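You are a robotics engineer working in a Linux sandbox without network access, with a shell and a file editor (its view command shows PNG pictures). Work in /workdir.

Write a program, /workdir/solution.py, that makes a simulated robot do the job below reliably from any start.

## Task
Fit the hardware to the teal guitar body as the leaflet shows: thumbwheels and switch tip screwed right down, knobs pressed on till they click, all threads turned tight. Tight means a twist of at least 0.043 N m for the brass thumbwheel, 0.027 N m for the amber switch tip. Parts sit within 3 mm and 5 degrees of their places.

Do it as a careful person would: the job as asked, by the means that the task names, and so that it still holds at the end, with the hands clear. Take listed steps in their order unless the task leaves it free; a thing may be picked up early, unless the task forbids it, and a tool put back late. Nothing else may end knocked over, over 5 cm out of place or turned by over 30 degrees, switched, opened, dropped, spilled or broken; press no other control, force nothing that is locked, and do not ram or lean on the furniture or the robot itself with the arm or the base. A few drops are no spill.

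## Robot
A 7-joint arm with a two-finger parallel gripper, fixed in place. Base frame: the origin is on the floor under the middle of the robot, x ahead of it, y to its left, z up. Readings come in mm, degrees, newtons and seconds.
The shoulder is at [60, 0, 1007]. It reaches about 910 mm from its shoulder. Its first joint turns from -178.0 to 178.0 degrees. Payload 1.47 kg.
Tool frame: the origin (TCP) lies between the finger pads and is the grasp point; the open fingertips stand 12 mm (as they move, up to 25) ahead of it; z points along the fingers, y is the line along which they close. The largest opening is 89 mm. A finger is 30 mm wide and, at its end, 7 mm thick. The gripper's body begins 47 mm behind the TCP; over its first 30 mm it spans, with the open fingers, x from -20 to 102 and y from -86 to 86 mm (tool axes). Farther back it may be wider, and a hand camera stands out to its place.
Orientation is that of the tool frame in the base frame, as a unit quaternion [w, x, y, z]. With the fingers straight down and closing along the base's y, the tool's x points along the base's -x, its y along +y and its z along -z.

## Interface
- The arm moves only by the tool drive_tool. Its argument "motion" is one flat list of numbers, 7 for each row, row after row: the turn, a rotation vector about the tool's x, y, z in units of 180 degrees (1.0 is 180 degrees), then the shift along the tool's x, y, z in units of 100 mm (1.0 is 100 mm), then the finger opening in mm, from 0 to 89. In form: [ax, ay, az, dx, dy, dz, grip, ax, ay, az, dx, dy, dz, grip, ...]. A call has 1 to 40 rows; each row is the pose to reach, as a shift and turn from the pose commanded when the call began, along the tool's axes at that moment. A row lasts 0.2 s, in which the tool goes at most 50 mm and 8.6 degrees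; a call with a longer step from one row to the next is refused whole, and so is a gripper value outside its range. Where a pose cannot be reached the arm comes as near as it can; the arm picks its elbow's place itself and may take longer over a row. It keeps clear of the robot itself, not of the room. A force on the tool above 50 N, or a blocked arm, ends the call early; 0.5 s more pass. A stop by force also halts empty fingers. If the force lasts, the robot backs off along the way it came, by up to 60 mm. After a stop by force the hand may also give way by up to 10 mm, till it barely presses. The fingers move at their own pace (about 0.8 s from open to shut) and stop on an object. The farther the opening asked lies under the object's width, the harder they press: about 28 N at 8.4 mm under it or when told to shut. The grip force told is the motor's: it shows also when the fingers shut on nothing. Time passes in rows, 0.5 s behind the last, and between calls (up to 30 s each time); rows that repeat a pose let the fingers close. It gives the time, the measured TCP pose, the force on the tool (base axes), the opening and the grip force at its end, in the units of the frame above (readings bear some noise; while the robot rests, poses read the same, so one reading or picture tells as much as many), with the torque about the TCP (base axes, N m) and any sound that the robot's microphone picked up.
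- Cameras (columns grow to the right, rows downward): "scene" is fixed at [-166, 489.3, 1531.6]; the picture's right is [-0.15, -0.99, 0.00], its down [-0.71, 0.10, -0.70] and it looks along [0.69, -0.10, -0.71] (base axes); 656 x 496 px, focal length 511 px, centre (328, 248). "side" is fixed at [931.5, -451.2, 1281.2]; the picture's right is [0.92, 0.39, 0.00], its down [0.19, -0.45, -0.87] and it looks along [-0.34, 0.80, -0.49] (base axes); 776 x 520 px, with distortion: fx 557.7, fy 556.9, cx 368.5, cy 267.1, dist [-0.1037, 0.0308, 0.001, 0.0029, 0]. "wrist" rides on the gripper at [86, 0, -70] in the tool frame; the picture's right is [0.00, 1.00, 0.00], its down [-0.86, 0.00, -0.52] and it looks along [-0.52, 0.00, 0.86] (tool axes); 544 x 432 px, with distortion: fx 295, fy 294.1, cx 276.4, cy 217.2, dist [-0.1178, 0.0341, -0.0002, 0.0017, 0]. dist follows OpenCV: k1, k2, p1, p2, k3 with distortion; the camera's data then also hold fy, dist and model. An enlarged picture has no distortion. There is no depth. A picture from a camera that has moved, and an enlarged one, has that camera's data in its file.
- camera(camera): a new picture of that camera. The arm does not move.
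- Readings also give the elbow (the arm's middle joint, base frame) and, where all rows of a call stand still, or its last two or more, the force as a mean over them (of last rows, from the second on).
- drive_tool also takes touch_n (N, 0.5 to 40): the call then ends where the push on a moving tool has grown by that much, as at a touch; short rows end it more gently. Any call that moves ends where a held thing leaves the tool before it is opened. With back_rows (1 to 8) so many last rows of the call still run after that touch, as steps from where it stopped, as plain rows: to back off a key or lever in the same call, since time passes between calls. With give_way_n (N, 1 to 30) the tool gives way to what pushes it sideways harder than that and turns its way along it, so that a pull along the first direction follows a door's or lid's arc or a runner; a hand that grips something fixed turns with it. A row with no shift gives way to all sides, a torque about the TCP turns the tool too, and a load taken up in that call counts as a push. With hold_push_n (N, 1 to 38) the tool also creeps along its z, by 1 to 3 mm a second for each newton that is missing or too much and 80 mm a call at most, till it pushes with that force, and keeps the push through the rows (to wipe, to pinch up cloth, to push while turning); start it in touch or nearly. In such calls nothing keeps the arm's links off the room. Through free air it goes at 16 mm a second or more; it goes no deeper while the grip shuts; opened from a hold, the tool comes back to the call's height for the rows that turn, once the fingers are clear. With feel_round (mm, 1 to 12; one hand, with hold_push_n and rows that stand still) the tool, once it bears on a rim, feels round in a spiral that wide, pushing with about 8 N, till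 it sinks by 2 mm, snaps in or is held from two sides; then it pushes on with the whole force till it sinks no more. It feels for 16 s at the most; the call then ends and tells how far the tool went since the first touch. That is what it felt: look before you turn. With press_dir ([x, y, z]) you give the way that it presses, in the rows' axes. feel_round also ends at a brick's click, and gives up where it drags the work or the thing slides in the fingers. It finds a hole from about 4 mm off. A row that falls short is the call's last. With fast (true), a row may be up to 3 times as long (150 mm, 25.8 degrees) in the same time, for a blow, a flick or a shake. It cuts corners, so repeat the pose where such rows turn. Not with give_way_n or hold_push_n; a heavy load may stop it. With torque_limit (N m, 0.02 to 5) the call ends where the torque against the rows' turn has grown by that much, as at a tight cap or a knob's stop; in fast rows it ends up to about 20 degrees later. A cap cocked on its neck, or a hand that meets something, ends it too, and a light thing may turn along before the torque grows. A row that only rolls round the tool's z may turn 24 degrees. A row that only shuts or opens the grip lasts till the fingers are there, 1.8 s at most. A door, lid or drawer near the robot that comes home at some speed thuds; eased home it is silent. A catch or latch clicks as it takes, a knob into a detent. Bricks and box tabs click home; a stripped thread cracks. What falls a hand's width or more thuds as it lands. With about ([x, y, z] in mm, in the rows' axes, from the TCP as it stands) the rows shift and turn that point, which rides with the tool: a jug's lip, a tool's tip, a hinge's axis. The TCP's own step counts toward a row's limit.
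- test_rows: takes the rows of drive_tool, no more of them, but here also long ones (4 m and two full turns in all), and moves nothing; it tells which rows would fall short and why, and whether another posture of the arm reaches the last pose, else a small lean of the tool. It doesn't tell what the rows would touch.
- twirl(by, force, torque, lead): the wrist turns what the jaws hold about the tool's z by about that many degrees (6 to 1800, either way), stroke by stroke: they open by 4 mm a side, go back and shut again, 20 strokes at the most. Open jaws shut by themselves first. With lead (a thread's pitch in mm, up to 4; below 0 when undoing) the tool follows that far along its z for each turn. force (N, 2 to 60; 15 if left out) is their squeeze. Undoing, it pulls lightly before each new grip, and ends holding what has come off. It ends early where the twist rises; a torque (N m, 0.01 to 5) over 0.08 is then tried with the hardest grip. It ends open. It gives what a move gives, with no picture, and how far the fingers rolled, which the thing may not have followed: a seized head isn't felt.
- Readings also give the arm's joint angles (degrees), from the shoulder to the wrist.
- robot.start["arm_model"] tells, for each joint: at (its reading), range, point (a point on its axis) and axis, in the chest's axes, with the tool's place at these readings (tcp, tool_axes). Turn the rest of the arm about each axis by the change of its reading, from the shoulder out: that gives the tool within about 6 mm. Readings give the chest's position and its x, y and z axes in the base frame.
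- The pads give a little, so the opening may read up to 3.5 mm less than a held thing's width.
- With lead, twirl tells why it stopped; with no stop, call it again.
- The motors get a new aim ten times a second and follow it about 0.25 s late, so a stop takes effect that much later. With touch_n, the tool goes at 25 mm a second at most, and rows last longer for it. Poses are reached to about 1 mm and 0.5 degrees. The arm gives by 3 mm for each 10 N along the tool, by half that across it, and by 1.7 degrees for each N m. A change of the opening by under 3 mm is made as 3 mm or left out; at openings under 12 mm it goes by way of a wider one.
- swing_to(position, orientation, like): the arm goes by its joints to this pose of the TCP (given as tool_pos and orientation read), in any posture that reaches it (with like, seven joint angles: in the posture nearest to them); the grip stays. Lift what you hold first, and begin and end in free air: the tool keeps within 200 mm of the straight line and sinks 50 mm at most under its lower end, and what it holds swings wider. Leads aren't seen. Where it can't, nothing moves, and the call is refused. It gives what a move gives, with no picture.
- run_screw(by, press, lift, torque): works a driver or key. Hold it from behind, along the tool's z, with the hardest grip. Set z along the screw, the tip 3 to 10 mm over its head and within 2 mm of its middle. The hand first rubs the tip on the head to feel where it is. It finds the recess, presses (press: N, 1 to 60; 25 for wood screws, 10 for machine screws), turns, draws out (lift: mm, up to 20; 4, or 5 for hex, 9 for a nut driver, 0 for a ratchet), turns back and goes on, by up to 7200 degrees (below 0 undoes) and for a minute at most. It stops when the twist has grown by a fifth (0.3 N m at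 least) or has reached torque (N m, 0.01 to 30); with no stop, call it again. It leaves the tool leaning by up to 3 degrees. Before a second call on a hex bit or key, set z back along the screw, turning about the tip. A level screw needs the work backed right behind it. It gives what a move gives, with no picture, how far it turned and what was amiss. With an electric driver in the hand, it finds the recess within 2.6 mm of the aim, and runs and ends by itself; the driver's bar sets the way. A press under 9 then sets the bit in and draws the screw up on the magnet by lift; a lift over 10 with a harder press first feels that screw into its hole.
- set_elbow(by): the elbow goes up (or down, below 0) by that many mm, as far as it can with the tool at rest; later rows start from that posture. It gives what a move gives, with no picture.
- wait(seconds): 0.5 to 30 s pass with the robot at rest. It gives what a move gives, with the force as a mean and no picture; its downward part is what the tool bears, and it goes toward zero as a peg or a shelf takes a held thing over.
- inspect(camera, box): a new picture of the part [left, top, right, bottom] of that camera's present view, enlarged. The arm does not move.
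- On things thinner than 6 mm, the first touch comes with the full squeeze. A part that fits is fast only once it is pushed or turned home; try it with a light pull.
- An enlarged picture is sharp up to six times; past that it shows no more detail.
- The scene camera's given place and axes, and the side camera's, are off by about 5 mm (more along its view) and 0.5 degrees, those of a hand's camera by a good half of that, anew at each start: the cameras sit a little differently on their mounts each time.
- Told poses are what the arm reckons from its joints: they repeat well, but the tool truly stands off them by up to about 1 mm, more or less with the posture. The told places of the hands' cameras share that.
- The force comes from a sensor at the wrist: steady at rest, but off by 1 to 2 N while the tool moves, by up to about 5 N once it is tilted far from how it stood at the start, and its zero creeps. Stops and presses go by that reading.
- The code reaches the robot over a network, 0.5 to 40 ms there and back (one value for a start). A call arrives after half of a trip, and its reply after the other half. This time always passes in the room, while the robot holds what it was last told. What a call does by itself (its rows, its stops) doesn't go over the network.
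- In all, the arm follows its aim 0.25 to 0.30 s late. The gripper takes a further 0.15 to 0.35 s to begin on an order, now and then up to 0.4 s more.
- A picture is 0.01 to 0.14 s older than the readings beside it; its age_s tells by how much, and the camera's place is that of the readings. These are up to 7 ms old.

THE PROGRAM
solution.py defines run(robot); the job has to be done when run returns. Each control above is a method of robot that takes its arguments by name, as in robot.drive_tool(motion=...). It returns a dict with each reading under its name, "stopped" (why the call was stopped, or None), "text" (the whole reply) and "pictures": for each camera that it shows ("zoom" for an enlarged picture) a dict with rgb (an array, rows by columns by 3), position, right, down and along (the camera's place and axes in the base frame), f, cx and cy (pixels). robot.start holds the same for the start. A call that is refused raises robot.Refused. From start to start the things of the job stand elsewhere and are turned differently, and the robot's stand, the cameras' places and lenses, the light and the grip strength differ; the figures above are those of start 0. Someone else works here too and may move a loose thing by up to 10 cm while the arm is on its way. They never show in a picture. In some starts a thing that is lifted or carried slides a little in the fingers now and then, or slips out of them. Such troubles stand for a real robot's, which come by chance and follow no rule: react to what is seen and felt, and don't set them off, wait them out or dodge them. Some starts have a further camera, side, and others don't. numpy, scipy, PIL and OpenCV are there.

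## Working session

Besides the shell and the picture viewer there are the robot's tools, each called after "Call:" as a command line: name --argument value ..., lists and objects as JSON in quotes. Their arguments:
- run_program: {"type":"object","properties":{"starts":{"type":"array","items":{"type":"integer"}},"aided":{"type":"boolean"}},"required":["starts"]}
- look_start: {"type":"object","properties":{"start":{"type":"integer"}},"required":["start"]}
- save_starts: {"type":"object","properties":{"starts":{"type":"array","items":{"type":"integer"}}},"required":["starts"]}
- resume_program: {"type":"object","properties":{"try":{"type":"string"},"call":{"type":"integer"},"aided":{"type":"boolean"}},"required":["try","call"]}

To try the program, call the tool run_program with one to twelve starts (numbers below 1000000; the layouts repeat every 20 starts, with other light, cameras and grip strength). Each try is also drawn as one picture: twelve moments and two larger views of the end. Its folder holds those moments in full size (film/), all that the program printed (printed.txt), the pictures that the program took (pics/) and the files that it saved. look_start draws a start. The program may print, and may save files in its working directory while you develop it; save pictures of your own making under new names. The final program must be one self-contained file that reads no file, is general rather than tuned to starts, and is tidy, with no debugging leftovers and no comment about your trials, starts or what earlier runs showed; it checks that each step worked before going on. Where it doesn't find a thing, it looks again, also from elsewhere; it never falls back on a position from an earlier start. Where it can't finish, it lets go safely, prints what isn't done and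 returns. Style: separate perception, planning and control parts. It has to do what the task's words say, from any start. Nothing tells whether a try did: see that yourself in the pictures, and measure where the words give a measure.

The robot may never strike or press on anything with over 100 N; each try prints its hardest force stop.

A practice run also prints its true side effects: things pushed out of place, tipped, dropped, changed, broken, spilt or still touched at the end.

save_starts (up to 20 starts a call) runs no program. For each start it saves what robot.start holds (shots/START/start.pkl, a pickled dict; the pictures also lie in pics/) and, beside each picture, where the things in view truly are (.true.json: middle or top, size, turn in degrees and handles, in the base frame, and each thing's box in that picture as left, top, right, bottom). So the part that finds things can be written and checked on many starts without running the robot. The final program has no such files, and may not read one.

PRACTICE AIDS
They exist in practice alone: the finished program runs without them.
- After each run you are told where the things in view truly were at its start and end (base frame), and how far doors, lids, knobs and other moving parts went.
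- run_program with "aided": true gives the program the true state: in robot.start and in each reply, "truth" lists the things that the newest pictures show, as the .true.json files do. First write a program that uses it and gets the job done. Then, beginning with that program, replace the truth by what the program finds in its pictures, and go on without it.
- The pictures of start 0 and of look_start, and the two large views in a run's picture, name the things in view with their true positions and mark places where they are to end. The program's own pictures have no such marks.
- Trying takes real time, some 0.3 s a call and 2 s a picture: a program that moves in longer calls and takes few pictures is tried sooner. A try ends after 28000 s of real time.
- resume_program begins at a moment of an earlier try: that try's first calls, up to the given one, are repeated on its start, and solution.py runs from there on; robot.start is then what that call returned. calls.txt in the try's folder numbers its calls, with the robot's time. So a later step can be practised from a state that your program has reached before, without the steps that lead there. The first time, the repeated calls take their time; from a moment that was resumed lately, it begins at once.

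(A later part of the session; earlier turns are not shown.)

```bash
cd /workdir && sed -n 417,730p src/b_perception.py
```

```text
def resting_poses(kind, level):
    """The ways in which a part can lie on a level surface."""
    size = kind.shape.high - kind.shape.low
    if not kind.round:
        yaws = np.linspace(0, 180, int(size[1] / 2.3), endpoint=False)
        return [shift(z=level) @ turn(z=yaw) for yaw in yaws]
    lying = [shift(z=level + size[0] / 2) @ turn(z=yaw) @ turn(x=90) for yaw in range(0, 360, 24)]
    return [shift(z=level)] + (lying if kind.rolls else [])


def leaning_poses(kind, heights):
    """Ways in which a part may have landed on something, with its middle at these heights."""
    leans = ((0, 0), (17, 0), (-17, 0), (0, 22), (0, -22))
    middle = kind.shape.middle
    return [shift(z=height) @ shift(*-pose[:3, 3]) @ pose @ turn(*lean) @ shift(*-middle)
            for pose in resting_poses(kind, 0) for lean in leans for height in heights]


def supporting_plane(points, relief, spot):
    """The plane (normal and offset) in which the points rest on the relief, weighed down at the spot."""
    support = np.c_[points[:, :2], relief.under(points)]
    planes = np.array([[0, 0, 1, -support[:, 2].max()]])
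    if np.ptp(support[:, 2]) > 0:
        hull = ConvexHull(np.vstack([support, support.mean(0) - (0, 0, 200)])).equations
        planes = np.vstack([planes, hull[hull[:, 2] > 0.5]])
    return planes[((planes[:, :2] @ spot[:2] + planes[:, 3]) / planes[:, 2]).argmax()]


def settled_poses(kind, guess, relief, eye):
    """The poses in which the part could rest on the relief, and look as at the guess from the eye."""
    shape, seen = kind.shape, apply(guess, kind.shape.middle)
    stance = shift(z=shape.high[0]) @ turn(x=90) if kind.is_lying(guess) else np.eye(4)
    centre, ray, poses = apply(stance, shape.middle), seen - eye, []
    for lean in ((0, 0, 0), (6, 0, 0), (-6, 0, 0), (0, 6, 0), (0, -6, 0)):
        frame = shift(*seen) @ turn(z=heading(guess[:3, 0])) @ shift(*-centre)
        for _ in range(3):
            spot = apply(frame, centre * (1, 1, 0) + lean)
            points = spot[None] if kind.round else apply(frame, shape.underside)
            plane = supporting_plane(points, relief, spot)
            normal = plane[:3]
            side = unit(np.cross(normal, guess[:3, 0]))
            frame = shift(*eye + ray * (centre[2] - plane[3] - normal @ eye) / (normal @ ray))
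            frame[:3, :3] = np.c_[np.cross(side, normal), side, normal]
            frame = frame @ shift(*-centre)
        if all(abs(pose_step(inverse(pose) @ frame @ stance)).max() > 2.5 for pose in poses):
            poses.append(frame @ stance)
    return poses


def level_pose(kind, guess, level, eye):
    """The pose upright on this level that looks as the guess does from the eye."""
    middle = on_level(eye, apply(guess, kind.shape.middle), level + kind.shape.middle[2])
    return shift(*middle[:2], level) @ turn(z=heading(guess[:3, 0]))


def likely_poses(kind, guess, relief, eye):
    """The ways in which a part that was sighted at the guess could rest there."""
    shape = kind.shape
    if kind.rolls:
        stances = resting_poses(kind, 0)
        guesses = [shift(*apply(guess, shape.middle) - apply(pose, shape.middle)) @ pose for pose in stances]
    else:
        guesses = [guess @ shift(y=slide) for slide in ((0,) if kind.round else (0, -10, 10))]
    return [pose for guess in guesses for pose in settled_poses(kind, guess, relief, eye)]


def fit_part(kind, starts, views, close):
    """The best fit of a part from any of these poses."""
    best = Fit(starts[0], 0.0, 0.0)
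    for start in starts:
        spin = 0.01 if kind.round else 4
        doubt = ((4, 0.3, 4, 1.5, 12, spin) if kind.is_lying(start) else
                 (4, 4, 0.2, 0.05, 0.05, spin) if tilt(start) < 1 else (4, 4, 1.5, 3, 3, spin))
        fit = fit_shape(kind.shape, start, views, doubt, 6.0, (2.0, 1.3, 0.8, 0.5))
        if close and len(views) > 1:
            fit = refit_each(kind.shape, fit, views)
        if fit.score > best.score + 0.02:
            best = fit
        if best.score > 0.9 and not kind.is_lying(start):
            break
    return best


def fit_freely(kind, guess, views, close):
    """The fit of a part that may lean in any way."""
    doubt = (4, 4, 4, 12, 12, 0.01 if kind.round else 5)
    fit = fit_shape(kind.shape, guess, views, doubt, 6.0, (4, 3, 2, 1.3, 0.8, 0.5))
    return refit_each(kind.shape, fit, views) if close and len(views) > 1 else fit


def fit_held(held, tool, view):
    """Where a part is in the hand. It is taken to have slid only if the picture clearly says so."""
    shape, guess = held.kind.shape, tool @ held.pose
    closing, gauged = abs(held.pose[1, :3]), abs(held.origin.part[2, :3])
    firm = fit_shape(shape, guess, [view], (*1.5 - 1.1 * gauged, *0.3 + 1.2 * closing), search=2)
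    pads = shift(z=fingertip_reach(held.width) - 5)
    slides = [np.eye(4)]
    if firm.score < 0.7:
        slides += [turn(y=swing) for swing in (-12, 12, -25, 25)] + [shift(x=-10), shift(x=10), shift(z=7)]
    slid = max((fit_shape(shape, tool @ pads @ slide @ inverse(pads) @ held.pose, [view],
                          (*5 - 4 * closing, *0.5 + 10 * closing), 8, (3, 2, 1.5, 1, 0.6, 0.4))
                for slide in slides), key=lambda fit: fit.score)
    log('held', pose_step(inverse(guess) @ firm.pose), firm.score, pose_step(inverse(guess) @ slid.pose), slid.score) #dev
    return slid if slid.score > firm.score + 0.06 else firm


SCAN_HEIGHT = 12.0


class Bench:
    """What is known of the guitar, the boards and the parts."""
    SURE = 0.66

    def __init__(self, guitar):
        self.guitar = guitar
        self.leaflet = apply(guitar, LEAFLET_ZONE)
        self.boards = []
        self.obstacles = []         # racks, and what the fingers have run into
        self.loose = []
        self.fitted = {}            # for each step, its part's pose in the guitar's frame
        self.refuted = []           # sightings that a closer look did not bear out

    @property
    def table(self):
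        return self.guitar[2, 3] - BODY_HEIGHT

    def relief(self, loose=()):
        """The boards, the guitar with all that is fitted to it, and these loose parts."""
        relief = Relief(self.table)
        relief.add([apply(board, BOARD.points) for board in self.boards] + [self.leaflet])
        relief.paint(apply(self.guitar, OUTLINE), self.guitar[2, 3])
        relief.paint(apply(self.guitar, NECK_POCKET), self.guitar[2, 3] + NECK_POCKET[0, 2])
        for cavity in CAVITIES:
            relief.paint(apply(self.guitar, rectangle_points(19, 35, 0, cavity)),
                         self.guitar[2, 3] + BLACK_PICKUP.home)
        posts = [apply(self.guitar, solid.points) for solid in GUITAR.solids if solid.centre[2] > 0]
        parts = [apply(thing.pose, solid.points) for thing in self.mounted() + list(loose)
                 for solid in thing.kind.shape.solids]
        relief.add(posts + parts + self.obstacles)
        return relief

    def mounted(self, without=None):
        return [Thing(step.kind, self.guitar @ pose) for step, pose in self.fitted.items()
                if step is not without]

    def rack_level(self, kind):
        return self.table + BOARD_HEIGHT + kind.rack_height

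    def rack_of(self, thing):
        """The solids of the rack on which the part lies, if it does."""
        kind = thing.kind
        racked = kind.rack and tilt(thing.pose) < 1 and abs(thing.pose[2, 3] - self.rack_level(kind)) < 1
        return [apply(thing.pose, points) for points in kind.rack] if racked else []

    def best(self, kind):
        """The most promising loose part of a kind, or None. One on the guitar may be in the way."""
        return max((thing for thing in self.loose if thing.kind is kind), default=None,
                   key=lambda thing: thing.score + 0.4 * (thing.middle[2] > self.guitar[2, 3]))

    def lacks(self, kind):
        needed = sum(step.kind is kind and step not in self.fitted for step in STEPS)
        return sum(thing.kind is kind and thing.score > self.SURE for thing in self.loose) < needed

    def levels(self, kind, guess):
        """The heights at which a part near the guess could stand upright."""
        middle = apply(guess, kind.shape.middle)
        places = [apply(self.guitar, (*step.place, 0)) for step in STEPS if step.kind is kind]
        if min(np.hypot(*(place - middle)[:2]) for place in places) < 15:
            return [self.guitar[2, 3] + kind.rest]
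        if middle[2] > self.guitar[2, 3] - 5:
            return []
        racked = [self.rack_level(kind)] if kind.rack else []
        return racked if kind.round else racked + [self.table + BOARD_HEIGHT]

    def measure(self, kind, guess, views, relief, close=True):
        """The part near the guess, or None if its edges or its colour are not there."""
        eye = views[-1].eye
        starts = [level_pose(kind, guess, level, eye) for level in self.levels(kind, guess)]
        fit = fit_part(kind, starts + likely_poses(kind, guess, relief, eye), views, close)
        if close and fit.score < 0.85:
            free = fit_freely(kind, guess, views, close)
            fit = free if free.score > max(fit.score + 0.1, 0.6) else fit
        return self.sighting(kind, fit, views)

    def sighting(self, kind, fit, views):
        score = fit.score - 0.3 * max(0.0, 0.9 - fit.seen)
        good = score > kind.least_score and shows_colour(kind, fit.pose, views)
        return Thing(kind, fit.pose, score) if good else None

    def blockers(self, without=None):
        return [(thing.kind.shape, thing.pose) for thing in self.mounted(without)]

    def assembly(self, without=None):
        """The guitar with what is fitted to it."""
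        return Assembly([(GUITAR, np.eye(4))] + [(step.kind.shape, pose) for step, pose in self.fitted.items()
                                                 if step is not without])

    def track_guitar(self, view, without=None):
        """Corrects the guitar's pose from a close view. Returns whether it was about where it had been."""
        fit = fit_shape(self.assembly(without), self.guitar, [view], (2, 2, 0.1, 0.01, 0.01, 0.3), search=5)
        near = np.linalg.norm((fit.pose - self.guitar)[:3, 3]) < 3
        log('track', pose_step(inverse(self.guitar) @ fit.pose), fit.score) #dev
        show('track', [view], (self.assembly(without), fit.pose)) #dev
        if fit.score > 0.5:
            self.guitar = fit.pose
        return fit.score > 0.5 and near

    def measure_seat(self, step, view):
        """Where the step's part comes to rest, from the very edges that it goes onto."""
        base = step.around
        shape, guess = (base.kind.shape, self.guitar @ self.fitted[base]) if base else (GUITAR, self.guitar)
        view = view.behind(self.blockers(base) + [(GUITAR, self.guitar)] * bool(base))
        fit = fit_shape(shape, guess, [view], (1, 1, 0.1, 0.01, 0.01, 0.7 if base else 0.15))
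        log('seat', pose_step(inverse(guess) @ fit.pose), fit.score) #dev
        pose = fit.pose if fit.score > 0.4 else guess
        return raised(pose, step.kind.rest - base.kind.home) if base else pose @ step.seat(step.kind.rest)

    def measure_mounted(self, step, height, view):
        """The step's part in its place at about this height, or just over it; or None."""
        kind = step.kind
        view = view.behind(self.blockers(step) + [(GUITAR, self.guitar)])
        doubt = (0.3, 0.3, 4, 0.3, 0.3, 0.01) if kind.round else (0.7, 0.7, 4, 2, 2, 0.7)
        fit = fit_shape(kind.shape, self.guitar @ step.seat(height), [view], doubt, search=6)
        log('check', pose_step(inverse(self.guitar @ step.seat(height)) @ fit.pose), fit.score) #dev
        show('check', [view], (kind.shape, fit.pose)) #dev
        good = fit.score > 0.45 and shows_colour(kind, fit.pose, [view])
        return Thing(kind, fit.pose, fit.score) if good else None

    def sits(self, step, thing, height):
        """Whether the part is at the step's place, level, and no higher than about this."""
        pose = inverse(self.guitar @ step.seat(height)) @ thing.pose
        square = step.kind.round or tilt(pose) < 5 and abs(wrap(heading(pose[:3, 0]), 180)) < 5
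        return np.hypot(*pose[:2, 3]) < 3.5 and pose[2, 3] < 2.2 and square

    def snug(self, step, thing):
        """The pose in the guitar's frame in which the seated part ends."""
        seat, play = step.seat(step.kind.home), 0.0 if step.kind.round else 1.0
        pose = inverse(self.guitar @ seat) @ thing.pose
        x, y, yaw = np.clip([*pose[:2, 3], wrap(heading(pose[:3, 0]), 180)], -play, play)
        return seat @ shift(x, y) @ turn(z=yaw)

    def add(self, thing):
        """Keeps the better one where two sightings are rivals."""
        rivals = [other for other in self.loose if other.rivals(thing)]
        if all(thing.merit > other.merit for other in rivals):
            self.loose = [other for other in self.loose if other not in rivals] + [thing]

    def update(self, views, keep=None):
        """Forgets the parts that have left their places in the views, and adds new ones.

        keep is a part that was measured from close by; no other sighting displaces it.
        """
        self.loose = [thing for thing in self.loose if not self.is_gone(thing, views)]
        self.loose += [keep] if keep else []
        relief = self.relief()
        for view, on_guitar in itertools.product(views, (False, True)):
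            kinds = list(filter(self.lacks, KINDS))
            level = self.guitar[2, 3] if on_guitar else self.table + BOARD_HEIGHT / 2
            edges = EdgeMap(view, level + SCAN_HEIGHT, 1.5) if kinds else None
            for kind in filter(self.lacks, kinds):
                for guess in self.guesses(kind, edges, on_guitar):
                    if self.is_news(Thing(kind, guess), views):
                        thing = self.measure(kind, guess, views, relief, close=False)
                        if thing and not self.is_refuted(thing) and not (keep and keep.rivals(thing)):
                            self.add(thing)

    def seek(self, kind, view):
        """Searches the view for a part of this kind that may lean on anything."""
        view = view.behind(self.blockers())
        relief, top = self.relief(self.known()), self.guitar[2, 3]
        for on_guitar, heights in ((True, (top + 6, top + 18)), (False, (top - 34, top - 22))):
            edges = EdgeMap(view, np.mean(heights), 1.5)
            region = self.region(kind, edges, on_guitar)
            poses = leaning_poses(kind, heights)
            for guess in edges.scan(kind.shape, poses, 8, 8, 2, region) if region.any() else ():
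                thing = self.measure(kind, guess, [view], relief)
                log('   seek', Thing(kind, guess), thing) #dev
                if thing and not self.is_refuted(thing) and not any(map(thing.coincides, self.mounted())):
                    self.add(thing)

    def is_gone(self, thing, views):
        fit = fit_shape(thing.kind.shape, thing.pose, views, (2, 2, 1, 1, 1, 2), search=4)
        return fit.seen > 0.8 and (fit.score < thing.kind.least_score - 0.1
                                   or not shows_colour(thing.kind, fit.pose, views))

    def known(self):
        return self.mounted() + [thing for thing in self.loose if thing.score > self.SURE]

    def is_news(self, sighting, views):
        return not any(map(sighting.overlaps, self.known())) and (
            sighting.kind is RING or shows_colour(sighting.kind, sighting.pose, views))

    def is_refuted(self, thing):
        return any(other.kind is thing.kind and other.overlaps(thing) and thing.score < other.score + 0.1
                   for other in self.refuted)

    def region(self, kind, edges, on_guitar):
        """The cells of the map, on the guitar or beside it, at which a part's middle could be."""
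        region = edges.view.holds(edges.view.project(edges.grid))
        region &= edges.covered([apply(self.guitar, OUTLINE)]) == on_guitar
        return region if kind.colour == 'grey' else region & has_colour(kind.colour, edges.colours)

    def guesses(self, kind, edges, on_guitar):
        """Poses at which the map may show a part of this kind that lies level and free."""
        region = self.region(kind, edges, on_guitar)
        region &= ~edges.covered([footprint(thing.kind.shape, thing.pose) for thing in self.known()])
        if not region.any():
            return []
        poses = resting_poses(kind, edges.level - SCAN_HEIGHT)
        if kind.rack and not on_guitar:
            poses += resting_poses(kind, self.rack_level(kind))
        tiles = 3 if kind.round or kind.shape.high[2] > 20 else 1
        return edges.scan(kind.shape, poses, 4, max(12, kind.shape.high[1] / 2), tiles, region)
```

```bash
cd /workdir && cat src/c_planning.py
```

```text
# =============================================================================
# Planning
# =============================================================================

def tool_pose(position, yaw, pitch=0.0):
    """Fingers down, the camera's side toward yaw, and the fingers leaning that way by pitch."""
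    return shift(*position) @ turn(z=yaw) @ turn(x=180) @ turn(y=pitch)


def aimed_pose(mount, point, distance, yaw, pitch):
    """The tool's pose at which a camera on this mount has the point in the middle of its picture."""
    pose = tool_pose((0, 0, 0), yaw, pitch)
    return shift(*point - apply(pose @ mount, (0, 0, distance))) @ pose


def camera_side(pose):
    return heading(pose[:3, 1]) + 90


def between(start, end, share):
    """The pose on the straight way from start to end."""
    pose = start @ turn(*share * pose_step(inverse(start) @ end)[3:])
    pose[:3, 3] = start[:3, 3] + share * (end - start)[:3, 3]
    return pose


def straight_rows(start, end, stride=40.0):
    length = np.linalg.norm((end - start)[:3, 3])
    count = int(max(length / stride, turn_between(start, end) / 8)) + 1
    return [between(start, end, (k + 1) / count) for k in range(count)]


def thinned(poses, stride=38.0):
    """Rows along a finely sampled way, after its first pose."""
    rows = [poses[0]]
    for pose, following in zip(poses[1:], poses[2:]):
        if np.linalg.norm((following - rows[-1])[:3, 3]) > stride or turn_between(rows[-1], following) > 8:
            rows.append(pose)
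    return rows[1:] + poses[-1:]


class Kinematics:
    """The arm's joints, from the model that the robot tells."""

    def __init__(self, start):
        model = start['arm_model']
        chest = shift(*start['chest position'])
        chest[:3, :3] = np.array(start['chest axes']).T
        self.zero = np.array(model['at'])
        self.low, self.high = np.array(model['range']).T
        self.points = apply(chest, model['point'])
        self.axes = unit(np.array(model['axis']) @ chest[:3, :3].T)
        self.tool = chest @ shift(*model['tcp'])
        self.tool[:3, :3] = Rotation.from_matrix(
            chest[:3, :3] @ np.array(model['tool_axes']).T).as_matrix()
        self.shoulder = self.points[0]
        self.postures = {}

    def forward(self, joints):
        """The tool's pose, and a point and the direction of each joint's axis."""
        turns = Rotation.from_rotvec(self.axes * (joints - self.zero)[:, None], degrees=True)
        pose, points, axes = np.eye(4), [], []
        for point, axis, matrix in zip(self.points, self.axes, turns.as_matrix()):
            points.append(apply(pose, point))
            axes.append(pose[:3, :3] @ axis)
            link = shift(*(point - matrix @ point))
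            link[:3, :3] = matrix
            pose = pose @ link
        return pose @ self.tool, np.array(points), np.array(axes)

    def bearing(self, position):
        return heading(np.asarray(position) - self.shoulder)

    def roll(self, pose):
        """About the last joint's angle: zero where the camera is on the hand's outer side."""
        return wrap(self.bearing(pose[:3, 3]) - camera_side(pose))

    def drawn_in(self, pose, radius=450.0):
        """The pose, moved toward the robot till it is within the radius."""
        out = (pose[:3, 3] - self.shoulder) * (1, 1, 0)
        return shift(*unit(out) * min(0, radius - np.linalg.norm(out))) @ pose

    def arc(self, start, end, stride=40.0):
        """Rows that lead round the robot, and never roll the wrist toward its stop."""
        polar, leans = [], []
        for pose in (start, end):
            x, y, z = pose[:3, 3]
            radius = np.hypot(x - self.shoulder[0], y - self.shoulder[1])
            polar.append(np.array([radius, self.bearing(pose[:3, 3]), z, self.roll(pose)]))
            leans.append(inverse(tool_pose(pose[:3, 3], camera_side(pose))) @ pose)
        change = polar[1] - polar[0]
        length = np.linalg.norm(change[:3] * (1, np.radians(max(polar[0][0], polar[1][0])), 1))
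        angle = abs(change[1] - change[3]) + np.linalg.norm(pose_step(inverse(leans[0]) @ leans[1]))
        count, poses = int(max(length, 5 * angle) / stride) + 1, []
        for share in np.arange(1, count + 1) / count:
            radius, bearing, z, roll = polar[0] + share * change
            position = apply(shift(*self.shoulder[:2], z) @ turn(z=bearing), (radius, 0, 0))
            poses.append(tool_pose(position, bearing - roll) @ between(*leans, share))
        return poses

    def solve(self, target):
        """Joint angles, elbow up and well inside their ranges, or None."""
        joints = np.array([self.bearing(target[:3, 3]), 20, 0, 80, 0, 70, self.roll(target)])
        low, high = self.low + 8, self.high - 8
        low[3] = 32
        for _ in range(40):
            pose, points, axes = self.forward(joints)
            error = np.r_[(target - pose)[:3, 3] / 300,
                          Rotation.from_matrix(target[:3, :3] @ pose[:3, :3].T).as_rotvec()]
            if np.linalg.norm(error) < 1e-3:
                return joints
            slopes = np.vstack([np.cross(axes, pose[:3, 3] - points).T / 300, axes.T])
            step = np.degrees(slopes.T @ np.linalg.solve(slopes @ slopes.T + 1e-3 * np.eye(6), error))
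            joints = np.clip(joints + step * min(1, 20 / abs(step).max()), low, high)
        return None

    def strain(self, pose):
        """A cost that grows as the wrist nears its stops or straightens; infinite out of reach."""
        key = tuple(np.round(np.r_[pose[:3, 3] / 12, pose[:3, 1:3].ravel() * 12]))
        if key not in self.postures:
            self.postures[key] = self.solve(pose) if abs(self.roll(pose)) < 140 else None
        joints = self.postures[key]
        if joints is None or abs(joints[4]) > 90 or abs(joints[6]) > 152:
            return np.inf
        return 0.4 * (joints[6] / 140) ** 2 + 0.4 * (joints[4] / 75) ** 2 + np.clip((22 - joints[5]) / 12, 0, 3)

    def elbow_sag(self, joints):
        """How far the elbow stands beside the upright plane through the shoulder and the wrist."""
        _, (_, shoulder, _, elbow, _, wrist, _), _ = self.forward(joints)
        return abs((elbow - shoulder) @ unit(np.cross(wrist - shoulder, (0, 0, 1))))


@dataclass
class Grasp:
    tool: np.ndarray    # the tool's pose in the part's frame
    width: float
    cost: float = 0.0


def pad_contact(tool, width, face):
    """The points of a face that the pad covers."""
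    x, _, z = apply(inverse(tool), face).T
    end = fingertip_reach(width) - 1.1
    return face[(abs(x) < 14) & (z < end) & (z > end - 28)]


def leaning_hand(pitch, width):
    """The hand closing along x at this pitch, and the corners of its fingertips."""
    tool = tool_pose((0, 0, 0), 90, pitch)
    return tool, apply(tool, box_corners((-15, 15), (0,), (fingertip_reach(width),)))


def standing_tools(kind, hold):
    """The hand at a standing part: leaning, deep or shallow, off the middle; each with its cost."""
    strip = box_corners((0,), np.arange(-60, 61, 2), hold.levels)
    floors = np.arange(-3, hold.heights[1] - 1, 0.5 if hold.heights[1] < 8 else 1.5)
    slides = np.arange(-12, 13, 3) if kind.round else np.arange(-2, 3) * hold.length / 8
    for pitch, floor in itertools.product((0, 15, -15, 30, -30, 42, -42, 55, -55), floors):
        tool, corners = leaning_hand(pitch, hold.width)
        tool = raised(tool, floor - corners[:, 2].min())
        covered = pad_contact(tool, hold.width, strip)
        for slide in slides if len(covered) else ():
            yield shift(y=slide - covered[:, 1].mean()) @ tool, abs(slide) / 25 + abs(pitch) / 60


def lying_tools(kind, hold):
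    """The hand at a round part on its side: a corner of the fingertips reaches nearly to the floor."""
    for side, pitch, gap, height in itertools.product(
            (1, -1), (30, 36, 42, 48, 55, 62, 70, 90), (0.6, 1.5, 3), np.arange(2, 15, 1.5)):
        tool, corners = leaning_hand(side * pitch, hold.width)
        _, y, z = corners.mean(0) if pitch == 90 else corners[(side * corners[:, 1]).argmax()]
        yield shift(0, side * (hold.width / 2 - gap) - y, height - z) @ tool, abs(height - 7) / 25


@lru_cache(maxsize=None)
def grasps(kind, lying):
    """The ways to close the fingers on a part, best first; more contact makes a better grasp."""
    found = []
    for hold in kind.holds:
        frame = turn(z=90 * hold.lengthwise) @ shift(x=hold.offset)
        face = box_corners((0,), np.arange(1 - hold.length / 2, hold.length / 2), hold.levels)
        for tool, cost in (lying_tools if lying else standing_tools)(kind, hold):
            contact = pad_contact(tool, hold.width, face)
            length, height = np.ptp(contact, axis=0)[1:] + 0.5 if len(contact) else (0, 0)
            if height > 0.4 and (kind.round or length > 5):
                cost += hold.cost + 4 / min(height, 12) + (0 if kind.round else 6 / length)
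                found.append(Grasp(frame @ tool, hold.width, cost))
    return sorted(found, key=lambda grasp: grasp.cost)


def way_up(tool):
    """The steepest direction in which the hand can move with its pads in their planes."""
    return unit(np.array([0, 0, 1]) - tool[:3, 1] * tool[2, 1])


def levelled(thing):
    """The part's pose if it did not lean sideways."""
    across, along = unit(thing.pose[:3, 0] * (1, 1, 0)), thing.pose[:3, 1]
    up = unit(np.cross(across, along))
    pose = shift(*thing.middle)
    pose[:3, :3] = np.c_[across, np.cross(up, across), up]
    return pose @ shift(*-thing.kind.shape.middle)


@dataclass
class Stance:
    """The hand round a part."""
    part: np.ndarray
    tool: np.ndarray
    opening: float
    clearance: float    # of the fingertips, over what lies under them
    cost: float


@dataclass
class Transfer:
    grasp: Grasp
    take: Stance
    put: Stance
    staged: bool = False    # the part is only laid down, to be taken again another way

    @property
    def cost(self):
        return self.grasp.cost + self.take.cost + self.put.cost


class Planner:
    """Finds poses of the hand that are in reach and clear of the relief."""
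    SLACK = 1.5     # a part may be let go this far over where it comes to rest
    STAGES = (-135, 95), (-60, 105), (110, -90), (120, 90)     # free spots on the guitar's top

    def __init__(self, kinematics, relief):
        self.kinematics, self.relief = kinematics, relief

    def stance(self, part, grasp):
        """The hand at the part with as much room as there is; reach is not checked."""
        tool = part @ grasp.tool
        slope = abs(tool[2, 1])
        if slope > 0.6 or tool[2, 2] > -0.4:
            return None
        closed = self.relief.clearance(apply(tool, hand_points(round(grasp.width))), 1)
        if closed < 0.2:
            return None
        way = [shift(*way_up(tool) * height) @ tool for height in ((0, 12, 24) if slope > 0.1 else (0,))]
        stances = []
        for spare, margin, cost in ((12, 3, 0.0), (8, 2, 0.3), (5, 1, 0.8)):
            opening = min(89, round(grasp.width + spare))
            room = min(closed, *(self.relief.clearance(apply(pose, hand_points(opening)), margin)
                                 for pose in way))
            if room >= 0.2:
                cost += 3 * max(0, -0.2 - tool[2, 0])    # the camera would see things edge-on
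                cost += 3 * slope + 0.5 * max(0, 1.5 - room) + 0.08 * max(0, 4.5 - room)
                stances.append(Stance(part, tool, opening, room, cost))
        return min(stances, key=lambda stance: stance.cost, default=None)

    def best_stance(self, parts, grasp, limit=np.inf):
        """The cheapest stance under the limit, for a part in any of these poses."""
        best = None
        for part in sorted(parts, key=lambda part: abs(self.kinematics.roll(part @ grasp.tool))):
            stance = self.stance(part, grasp)
            if stance and stance.cost < limit:
                stance.cost += self.kinematics.strain(raised(stance.tool, 60))
                if stance.cost < limit:
                    best, limit = stance, stance.cost
        return best

    def goals(self, kind, pose):
        return [raised(pose, self.SLACK) @ spin for spin in kind.spins]

    def putting(self, held, goal, near=None):
        """The stance for a part as it sits in the hand, turned as it is at near if that can be."""
        grasp = Grasp(inverse(held.pose), held.width)
        goals = self.goals(held.kind, goal)
        choices = [goals] if near is None else [[min(goals, key=lambda pose: turn_between(pose, near))], goals]
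        stances = (self.best_stance([raised(pose, extra) for pose in poses], grasp)
                   for poses in choices for extra in (0, 1.5, 3))
        return next(filter(None, stances), None)

    def transfer(self, kind, start, goal):
        """The best way to take a part at the start and to put it at the goal, or None."""
        starts, goals = [start @ spin for spin in kind.spins], self.goals(kind, goal)
        best, limit = None, 12.0
        for grasp in grasps(kind, kind.is_lying(start)):
            if grasp.cost >= limit:
                break
            take = self.best_stance(starts, grasp, limit - grasp.cost)
            put = take and self.best_stance(goals, grasp, limit - grasp.cost - take.cost)
            if put:
                best = Transfer(grasp, take, put)
                limit = best.cost - 0.1
        return best

    def stages(self, kind, start, guitar):
        """Poses on the guitar's top in which a part could be laid down on its way."""
        for spot in self.STAGES:
            place = guitar @ shift(*spot)
            poses = [place, place @ turn(z=90)]
            if kind.is_lying(start):
                yaw = self.kinematics.bearing(place[:3, 3]) - 90
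                poses = [shift(*place[:3, 3]) @ turn(z=yaw + off) @ shift(z=kind.shape.high[0]) @ turn(x=90)
                         for off in (-62, 62, -40, 40, 0)]
            for pose in poses:
                if np.ptp(self.relief.under(apply(pose, kind.shape.shell), 6)) == 0:
                    yield pose

    def route(self, thing, seat, guitar):
        """The transfer to the seat or, if that is awkward, to a stage on the way; None if there is neither."""
        kind = thing.kind
        direct = self.transfer(kind, thing.pose, seat)
        limit = direct.cost - 1 if direct else np.inf
        if limit < 2.5:
            return direct
        onward = ((self.transfer(kind, stage, seat), stage) for stage in self.stages(kind, thing.pose, guitar))
        stages = itertools.islice((pair for pair in onward if pair[0]), 5)
        for second, stage in sorted(stages, key=lambda pair: pair[0].cost):
            for start in (thing.pose, levelled(thing)):
                first = self.transfer(kind, start, stage)
                if first and first.cost + second.cost < limit:
                    first.staged = True
                    return first
        return direct

    def viewpoint(self, mount, point, distance, yaw=None, slant=0):
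        """A pose of the tool from which its camera has the point in the middle, or None.

        The camera's side is toward yaw if that can be. Each slant gives another direction of view.
        """
        bearing = self.kinematics.bearing(point)
        yaws = [bearing + turned for turned in np.roll((0, 35, -35), -slant)]
        pitches = np.roll((31, 20, 40, 10, 50, 0), -slant)
        choices = [] if yaw is None or abs(wrap(yaw - bearing)) > 70 else [(yaw, 24), (yaw, 31)]
        for limit in (1.0, 4.0):
            for yaw, pitch in choices + list(itertools.product(yaws, pitches)):
                pose = aimed_pose(mount, point, distance, yaw, pitch)
                lift = max(0, 15 - self.relief.clearance(apply(pose, hand_points(89)), 8))
                if lift < 60 and self.kinematics.strain(raised(pose, lift)) < limit:
                    return raised(pose, lift)
        return None

    def leg(self, start, end, points):
        """Rows round the robot that rise as far as these points of the tool's frame need to clear things."""
        poses = [start] + self.kinematics.arc(start, end, 10)
        levels = np.array([pose[2, 3] for pose in poses])
        needed = levels + [10 - self.relief.clearance(apply(pose, points), 6) for pose in poses]
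        apart = 10 * abs(np.arange(len(poses))[:, None] - np.arange(len(poses)))
        ramps = (needed - np.maximum(0, apart - 20)).max(1)
        heights = np.minimum(np.maximum.accumulate(ramps), np.maximum.accumulate(ramps[::-1])[::-1])
        poses = [raised(pose, max(0, rise)) for pose, rise in zip(poses, heights - levels)]
        return straight_rows(start, poses[0], 25) + thinned(poses) + straight_rows(poses[-1], end, 25)

    def way(self, start, end, points):
        """Rows from start to end. What is tall or far out is passed on the robot's side."""
        def trouble(rows):
            climb = max(row[2, 3] for row in rows) - max(start[2, 3], end[2, 3])
            return max(0, climb - 100) + 20 * sum(self.kinematics.strain(row) == np.inf for row in rows[1:-1])

        direct = self.leg(start, end, points)
        if not trouble(direct):
            return direct
        stops = [start, *map(self.kinematics.drawn_in, (start, end)), end]
        for k in (1, 2):
            stops[k] = raised(stops[k], max(0, 10 - self.relief.clearance(apply(stops[k], points), 6)))
        return min(direct, [row for a, b in zip(stops, stops[1:]) for row in self.leg(a, b, points)],
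                   key=trouble)
```

```bash
cd /workdir && cat src/d_control.py
```

```text
# =============================================================================
# Control
# =============================================================================

class Setback(Exception):
    """Something went wrong that another attempt may mend."""


def reading_pose(reply):
    w, x, y, z = reply['orientation']
    pose = shift(*reply['tool_pos'])
    pose[:3, :3] = Rotation.from_quat([x, y, z, w]).as_matrix()
    return pose


class Arm:
    """Moves the tool by poses in the base frame and keeps the latest readings."""
    GIVE_ALONG, GIVE_ACROSS = 0.3, 0.15     # mm for each newton

    def __init__(self, robot):
        self.robot = robot
        self.kinematics = Kinematics(robot.start)
        self.held = None
        self.clicks = 0
        self.cramped = False    # a move fell short, and the posture has not been renewed since
        self.read(robot.start)
        self.zero = self.wrench
        self.aim = self.pose
        self.grip = min(89.0, self.opening)

    def read(self, reply):
        self.pose = reading_pose(reply)
        self.joints = np.array(reply['joint angles'])
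        self.wrench = np.r_[reply.get('mean force', reply['force']), reply['ft_torque']]
        self.opening = reply['gripper_width']
        self.squeeze = reply['finger_force']
        self.clicks += any(sound in str(reply.get('heard')) for sound in ('snap', 'click'))
        return reply

    @property
    def load(self):
        """The force and the torque on the tool since it was last tared."""
        return self.wrench - self.zero

    def wait(self):
        self.read(self.robot.wait(seconds=0.5))

    def tare(self):
        self.zero = self.wrench

    def follow(self, poses, **options):
        """Sends the poses as rows. Returns whether the tool went the whole way."""
        for first in range(0, len(poses), 40):
            steps = [pose_step(inverse(self.aim) @ pose) for pose in poses[first:first + 40]]
            motion = [float(n) for s in steps for n in (*s[3:] / 180, *s[:3] / 100, self.grip)]
            reply = self.read(self.robot.drive_tool(motion=motion, **options))
            short = 'out of reach' in reply['text']
            self.aim = self.commanded(self.aim @ step_pose(steps[-1]), reply['text'], short, options)
            if self.held and (self.squeeze < 3 or 'left the tool' in reply['text']):
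                self.held = None
                raise Setback('the part slipped out of the fingers')
            if reply['stopped'] or short:
                return False
        return True

    def commanded(self, target, text, short, options):
        """The pose that the robot aims at after a call toward the target."""
        miss = (self.pose - target)[:3, 3]
        if 'now the measured one' in text or 'feel_round' in options:
            return self.pose
        if "on the row's line" in text:
            way = unit((target - self.aim)[:3, 3])
            target = shift(*way * (miss @ way)) @ target
        elif 'hold_push_n' in options:
            target = raised(target, miss[2] - self.GIVE_ALONG * self.load[2])
        miss = np.linalg.norm((self.pose - target)[:3, 3]) - self.GIVE_ALONG * np.linalg.norm(self.wrench[:3])
        strayed = miss > 3 or turn_between(target, self.pose) > 2.5
        return self.pose if strayed and not short else target

    def move(self, target, stride=40.0, rest=0, **options):
        """Goes straight to the target, by at most stride in a row."""
        return self.follow(straight_rows(self.aim, target, stride) + [target] * rest, **options)

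    def travel(self, rows):
        if not self.follow(rows + rows[-1:]):
            self.cramped = True
            raise Setback('the arm did not get where it was sent')

    def raise_elbow(self):
        for _ in range(3):
            if self.kinematics.elbow_sag(self.joints) < 120:
                break
            reply = self.read(self.robot.set_elbow(by=300))
            self.aim = self.pose
            if reply['stopped'] or 'out of reach' in reply['text']:
                break

    def swing(self, target):
        """Goes to the target by the joints, and arrives with the elbow up."""
        x, y, z, w = Rotation.from_matrix(target[:3, :3]).as_quat().tolist()
        self.read(self.robot.swing_to(position=target[:3, 3].tolist(), orientation=[w, x, y, z],
                                      like=self.kinematics.solve(target).tolist()))
        self.aim, self.cramped = self.pose, False

        self.grip = float(np.clip(opening, 0, 89))
        self.follow([self.aim] * 3)

    def settle(self, target, tries=4):
        """Corrects the aim till the measured pose is at the target."""
        for _ in range(tries):
            miss = (target - self.pose)[:3, 3]
            if np.hypot(*miss[:2]) < 0.35 and abs(miss[2]) < 1.0:
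                break
            self.move(between(self.aim, target @ inverse(self.pose) @ self.aim, 0.7), rest=2)

    def eased(self):
        """The aim, shifted so that the sideways load wanes."""
        return shift(*np.clip(self.GIVE_ACROSS * self.load[:2], -1, 1)) @ self.aim


class Hand:
    """What the fingers do: take, put on, let go, screw and press."""
    SQUEEZE = 6.0       # how far under a part's width the fingers are sent
    STAND_OFF = 50.0

    def __init__(self, arm):
        self.arm = arm
        self.clear = 89.0   # how far the fingers have room to open

    def stand_off(self, tool):
        return shift(*way_up(tool) * self.STAND_OFF) @ tool

    def reach(self, tool):
        """Goes down round a part. Returns whether nothing stopped the fingers well before."""
        arm = self.arm
        arm.tare()
        if not arm.move(tool, stride=4, rest=1, touch_n=4):
            if np.linalg.norm((arm.pose - tool)[:3, 3]) > 2.5:
                return False
            arm.move(raised(arm.aim, 0.7), rest=1)
        return True

    def close(self, width, extra=0.0):
        arm = self.arm
        arm.set_grip(width - self.SQUEEZE - extra)
        if arm.squeeze < 8:
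            arm.wait()
        if arm.squeeze < 8 or abs(arm.opening - width) > 4.5:
            raise Setback('the fingers did not close on the part as they should')

    def take(self, kind, stance, width):
        arm = self.arm
        self.close(width)
        arm.held = Held(kind, inverse(arm.pose) @ stance.part, width, stance)
        self.lift()

    def lift(self):
        """Draws the held part up, unless it is stuck and would take the guitar along."""
        arm = self.arm
        start = arm.aim
        for height in (7, 16):
            arm.move(shift(*way_up(start) * height) @ start, stride=4, rest=2)
            if arm.load[2] < -7:
                arm.move(start, stride=3, rest=2)
                self.let_go()
                raise Setback('the part is stuck')

    def let_go(self):
        arm = self.arm
        arm.held = None
        arm.set_grip(self.clear)
        arm.move(self.stand_off(arm.aim), stride=15, rest=1)

    def sink(self, level):
        """Lowers the tool toward the level while it gives way; returns the height that is left."""
        arm = self.arm
        for count in range(5):
            before = arm.pose[2, 3]
            arm.move(raised(arm.eased(), level - 2.5 - arm.aim[2, 3]), stride=2, touch_n=5)
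            arm.wait()
            if arm.pose[2, 3] < level or count and before - arm.pose[2, 3] < 0.5:
                break
        return arm.pose[2, 3] - level

    def feel(self):
        """Searches for the way in with a part that stands on a rim or a post."""
        arm = self.arm
        arm.follow([arm.aim] * 3, hold_push_n=8, feel_round=4, press_dir=(-arm.aim[2, :3]).tolist())

    def push(self):
        """Pushes a part that has entered, and lets its guides lead the hand."""
        arm = self.arm
        arm.follow([arm.aim] * 8, hold_push_n=8, give_way_n=1, press_dir=(-arm.aim[2, :3]).tolist())

    def rub(self):
        """Circles a little under a light load, so that a part slips off a ledge."""
        arm = self.arm
        part = arm.aim @ arm.held.pose
        middle = shift(*part[:3, 3] + (0, 0, (arm.load[2] - 3) * arm.GIVE_ALONG))
        rows = [middle @ turn(z=twist) @ shift(*offset) @ shift(*-part[:3, 3]) @ arm.aim
                for twist in (0.6, -0.6) for offset in circle_points(1.2, 0, count=8)]
        arm.follow(rows + [middle @ shift(*-part[:3, 3]) @ arm.aim] * 2)

    def put_on(self, tool, depth, slack):
        """Lowers the held part by the depth to this pose of the tool, and helps it on if it catches.

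        Returns the height that is left. Up to the slack, it needs no help.
        """
        arm = self.arm
        above = raised(tool, depth + 3)
        arm.move(above, stride=10, rest=2)
        arm.settle(above)
        arm.tare()
        left = self.sink(tool[2, 3])
        log('left', left, 'slack', slack) #dev
        remedies = ((self.rub, self.push) if left < 3.5 else
                    (self.push, self.feel, self.push) if left < depth - 1.7 else
                    (self.feel, self.push, self.feel))
        for remedy in remedies:
            if left > slack:
                remedy()
                arm.move(raised(arm.aim, 1.5), rest=2)
                left = self.sink(tool[2, 3])
                log('left after', remedy.__name__, left) #dev
        return left

    def stroke(self, start, joint, stride):
        """Rows that roll the tool from the start till its last joint stands at this angle."""
        angle = joint - self.arm.joints[6]
        return [start @ turn(z=turned) for turned in np.linspace(0, angle, int(abs(angle) / stride) + 2)]

    def screw(self, kind, grip_point):
        """Turns a part down its thread, stroke by stroke, till it is tight."""
        arm, width = self.arm, kind.holds[0].width
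        if not self.reach(tool_pose(grip_point, camera_side(arm.aim))):
            raise Setback(f'the fingers do not get round the {kind.name}')
        for _ in range(14):
            rows = self.stroke(tool_pose(grip_point, camera_side(arm.aim)), -115, 20)
            arm.follow(rows + rows[-1:] * 2)
            arm.tare()
            self.close(width)
            grip_point = grip_point + (arm.eased() - arm.aim)[:3, 3]
            if not arm.follow(self.stroke(arm.aim, 105, 15)[1:], hold_push_n=3, torque_limit=0.05):
                if self.tighten(kind, width):
                    return self.let_go()
            arm.set_grip(self.clear)
        raise Setback('the thread did not get tight')

    def tighten(self, kind, width):
        """Turns on in small steps with the hardest grip. Returns whether the twist is ample."""
        arm = self.arm
        self.close(width, extra=3)
        slack = 0
        while slack < 6 and arm.joints[6] < 160:
            arm.follow([arm.aim @ turn(z=4)] * 3)
            twist = arm.load[5]
            slack += twist < 0.035
            if twist > 2.5 * kind.twist:
                arm.wait()
                if (twist + arm.load[5]) / 2 > 2.5 * kind.twist:
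                    return True
        return False

    def press(self, tool):
        """Presses with the shut fingertips, which meet the part at this pose, till it clicks."""
        arm = self.arm
        clicks = arm.clicks
        arm.move(raised(tool, 4), stride=15, rest=2)
        arm.settle(raised(tool, 4))
        arm.tare()
        arm.move(raised(arm.aim, -9), stride=1, touch_n=2)
        for _ in range(20):
            if arm.clicks > clicks or arm.load[2] > 45:
                break
            arm.move(raised(arm.eased(), -1.0), rest=2)
        arm.move(self.stand_off(arm.aim), stride=10, rest=1)
        return arm.clicks > clicks


class Camera:
    """The hand's camera, with the error of its mount once that is known."""

    def __init__(self, arm):
        self.arm = arm
        self.wide = View(arm.robot.start['pictures']['wrist'])
        self.told_mount = inverse(arm.pose) @ self.wide.told
        self.error = np.eye(4)

    @property
    def mount(self):
        return self.told_mount @ self.error

    def look(self, points=None):
        """A picture that is enlarged as far as it still holds the points."""
        size = self.wide.size
        low, high = np.zeros(2), size
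        if points is not None:
            pixels = self.wide.pixels(apply(inverse(self.arm.pose @ self.mount), points))
            pixels = pixels.clip(0, size)
            half = size / 2 * np.clip((np.ptp(pixels, axis=0) / size).max(), 1 / 6, 1)
            middle = np.clip((pixels.min(0) + pixels.max(0)) / 2, half, size - half)
            low, high = middle - half, middle + half
        reply = self.arm.robot.inspect(camera='wrist', box=[int(n) for n in (*low, *high)])
        return View(reply['pictures']['zoom'], self.error,
                    [(fingers_shape(round(self.arm.opening)), self.arm.pose)])

    def look_at(self, shape, pose, margin):
        return self.look(apply(pose, shape.bounds(margin)))

    def look_past(self, points):
        """A picture in which what the hand holds counts as being in the way."""
        held = self.arm.held
        return self.look(points).behind([(held.kind.shape, self.arm.pose @ held.pose)] if held else [])

    def look_ahead(self):
        """A picture of the middle two thirds of the camera's field."""
        return self.look(apply(self.arm.pose @ self.mount, box_corners((-180, 180), (-150, 110), (280,))))

    def calibrate(self):
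        """Finds the error of the mount from pictures of the open fingers. Returns whether it could."""
        arm = self.arm
        views = [self.look(apply(arm.pose, box_corners((-18, 18), (side * 41, side * 58), (-15, 18))))
                 for side in (-1, 1)]
        for view in views:
            view.blockers = []
        fit = fit_shape(fingertips_shape(arm.opening), arm.pose, views, [1e-3] * 6, search=8,
                        mount_doubt=(3, 3, 3, 0.25, 0.25, 0.25))
        log('fingers', pose_step(inverse(views[0].told) @ views[0].pose), fit.score) #dev
        if fit.score > 0.3:
            self.error = inverse(views[0].told) @ views[0].pose
        return fit.score > 0.3
```

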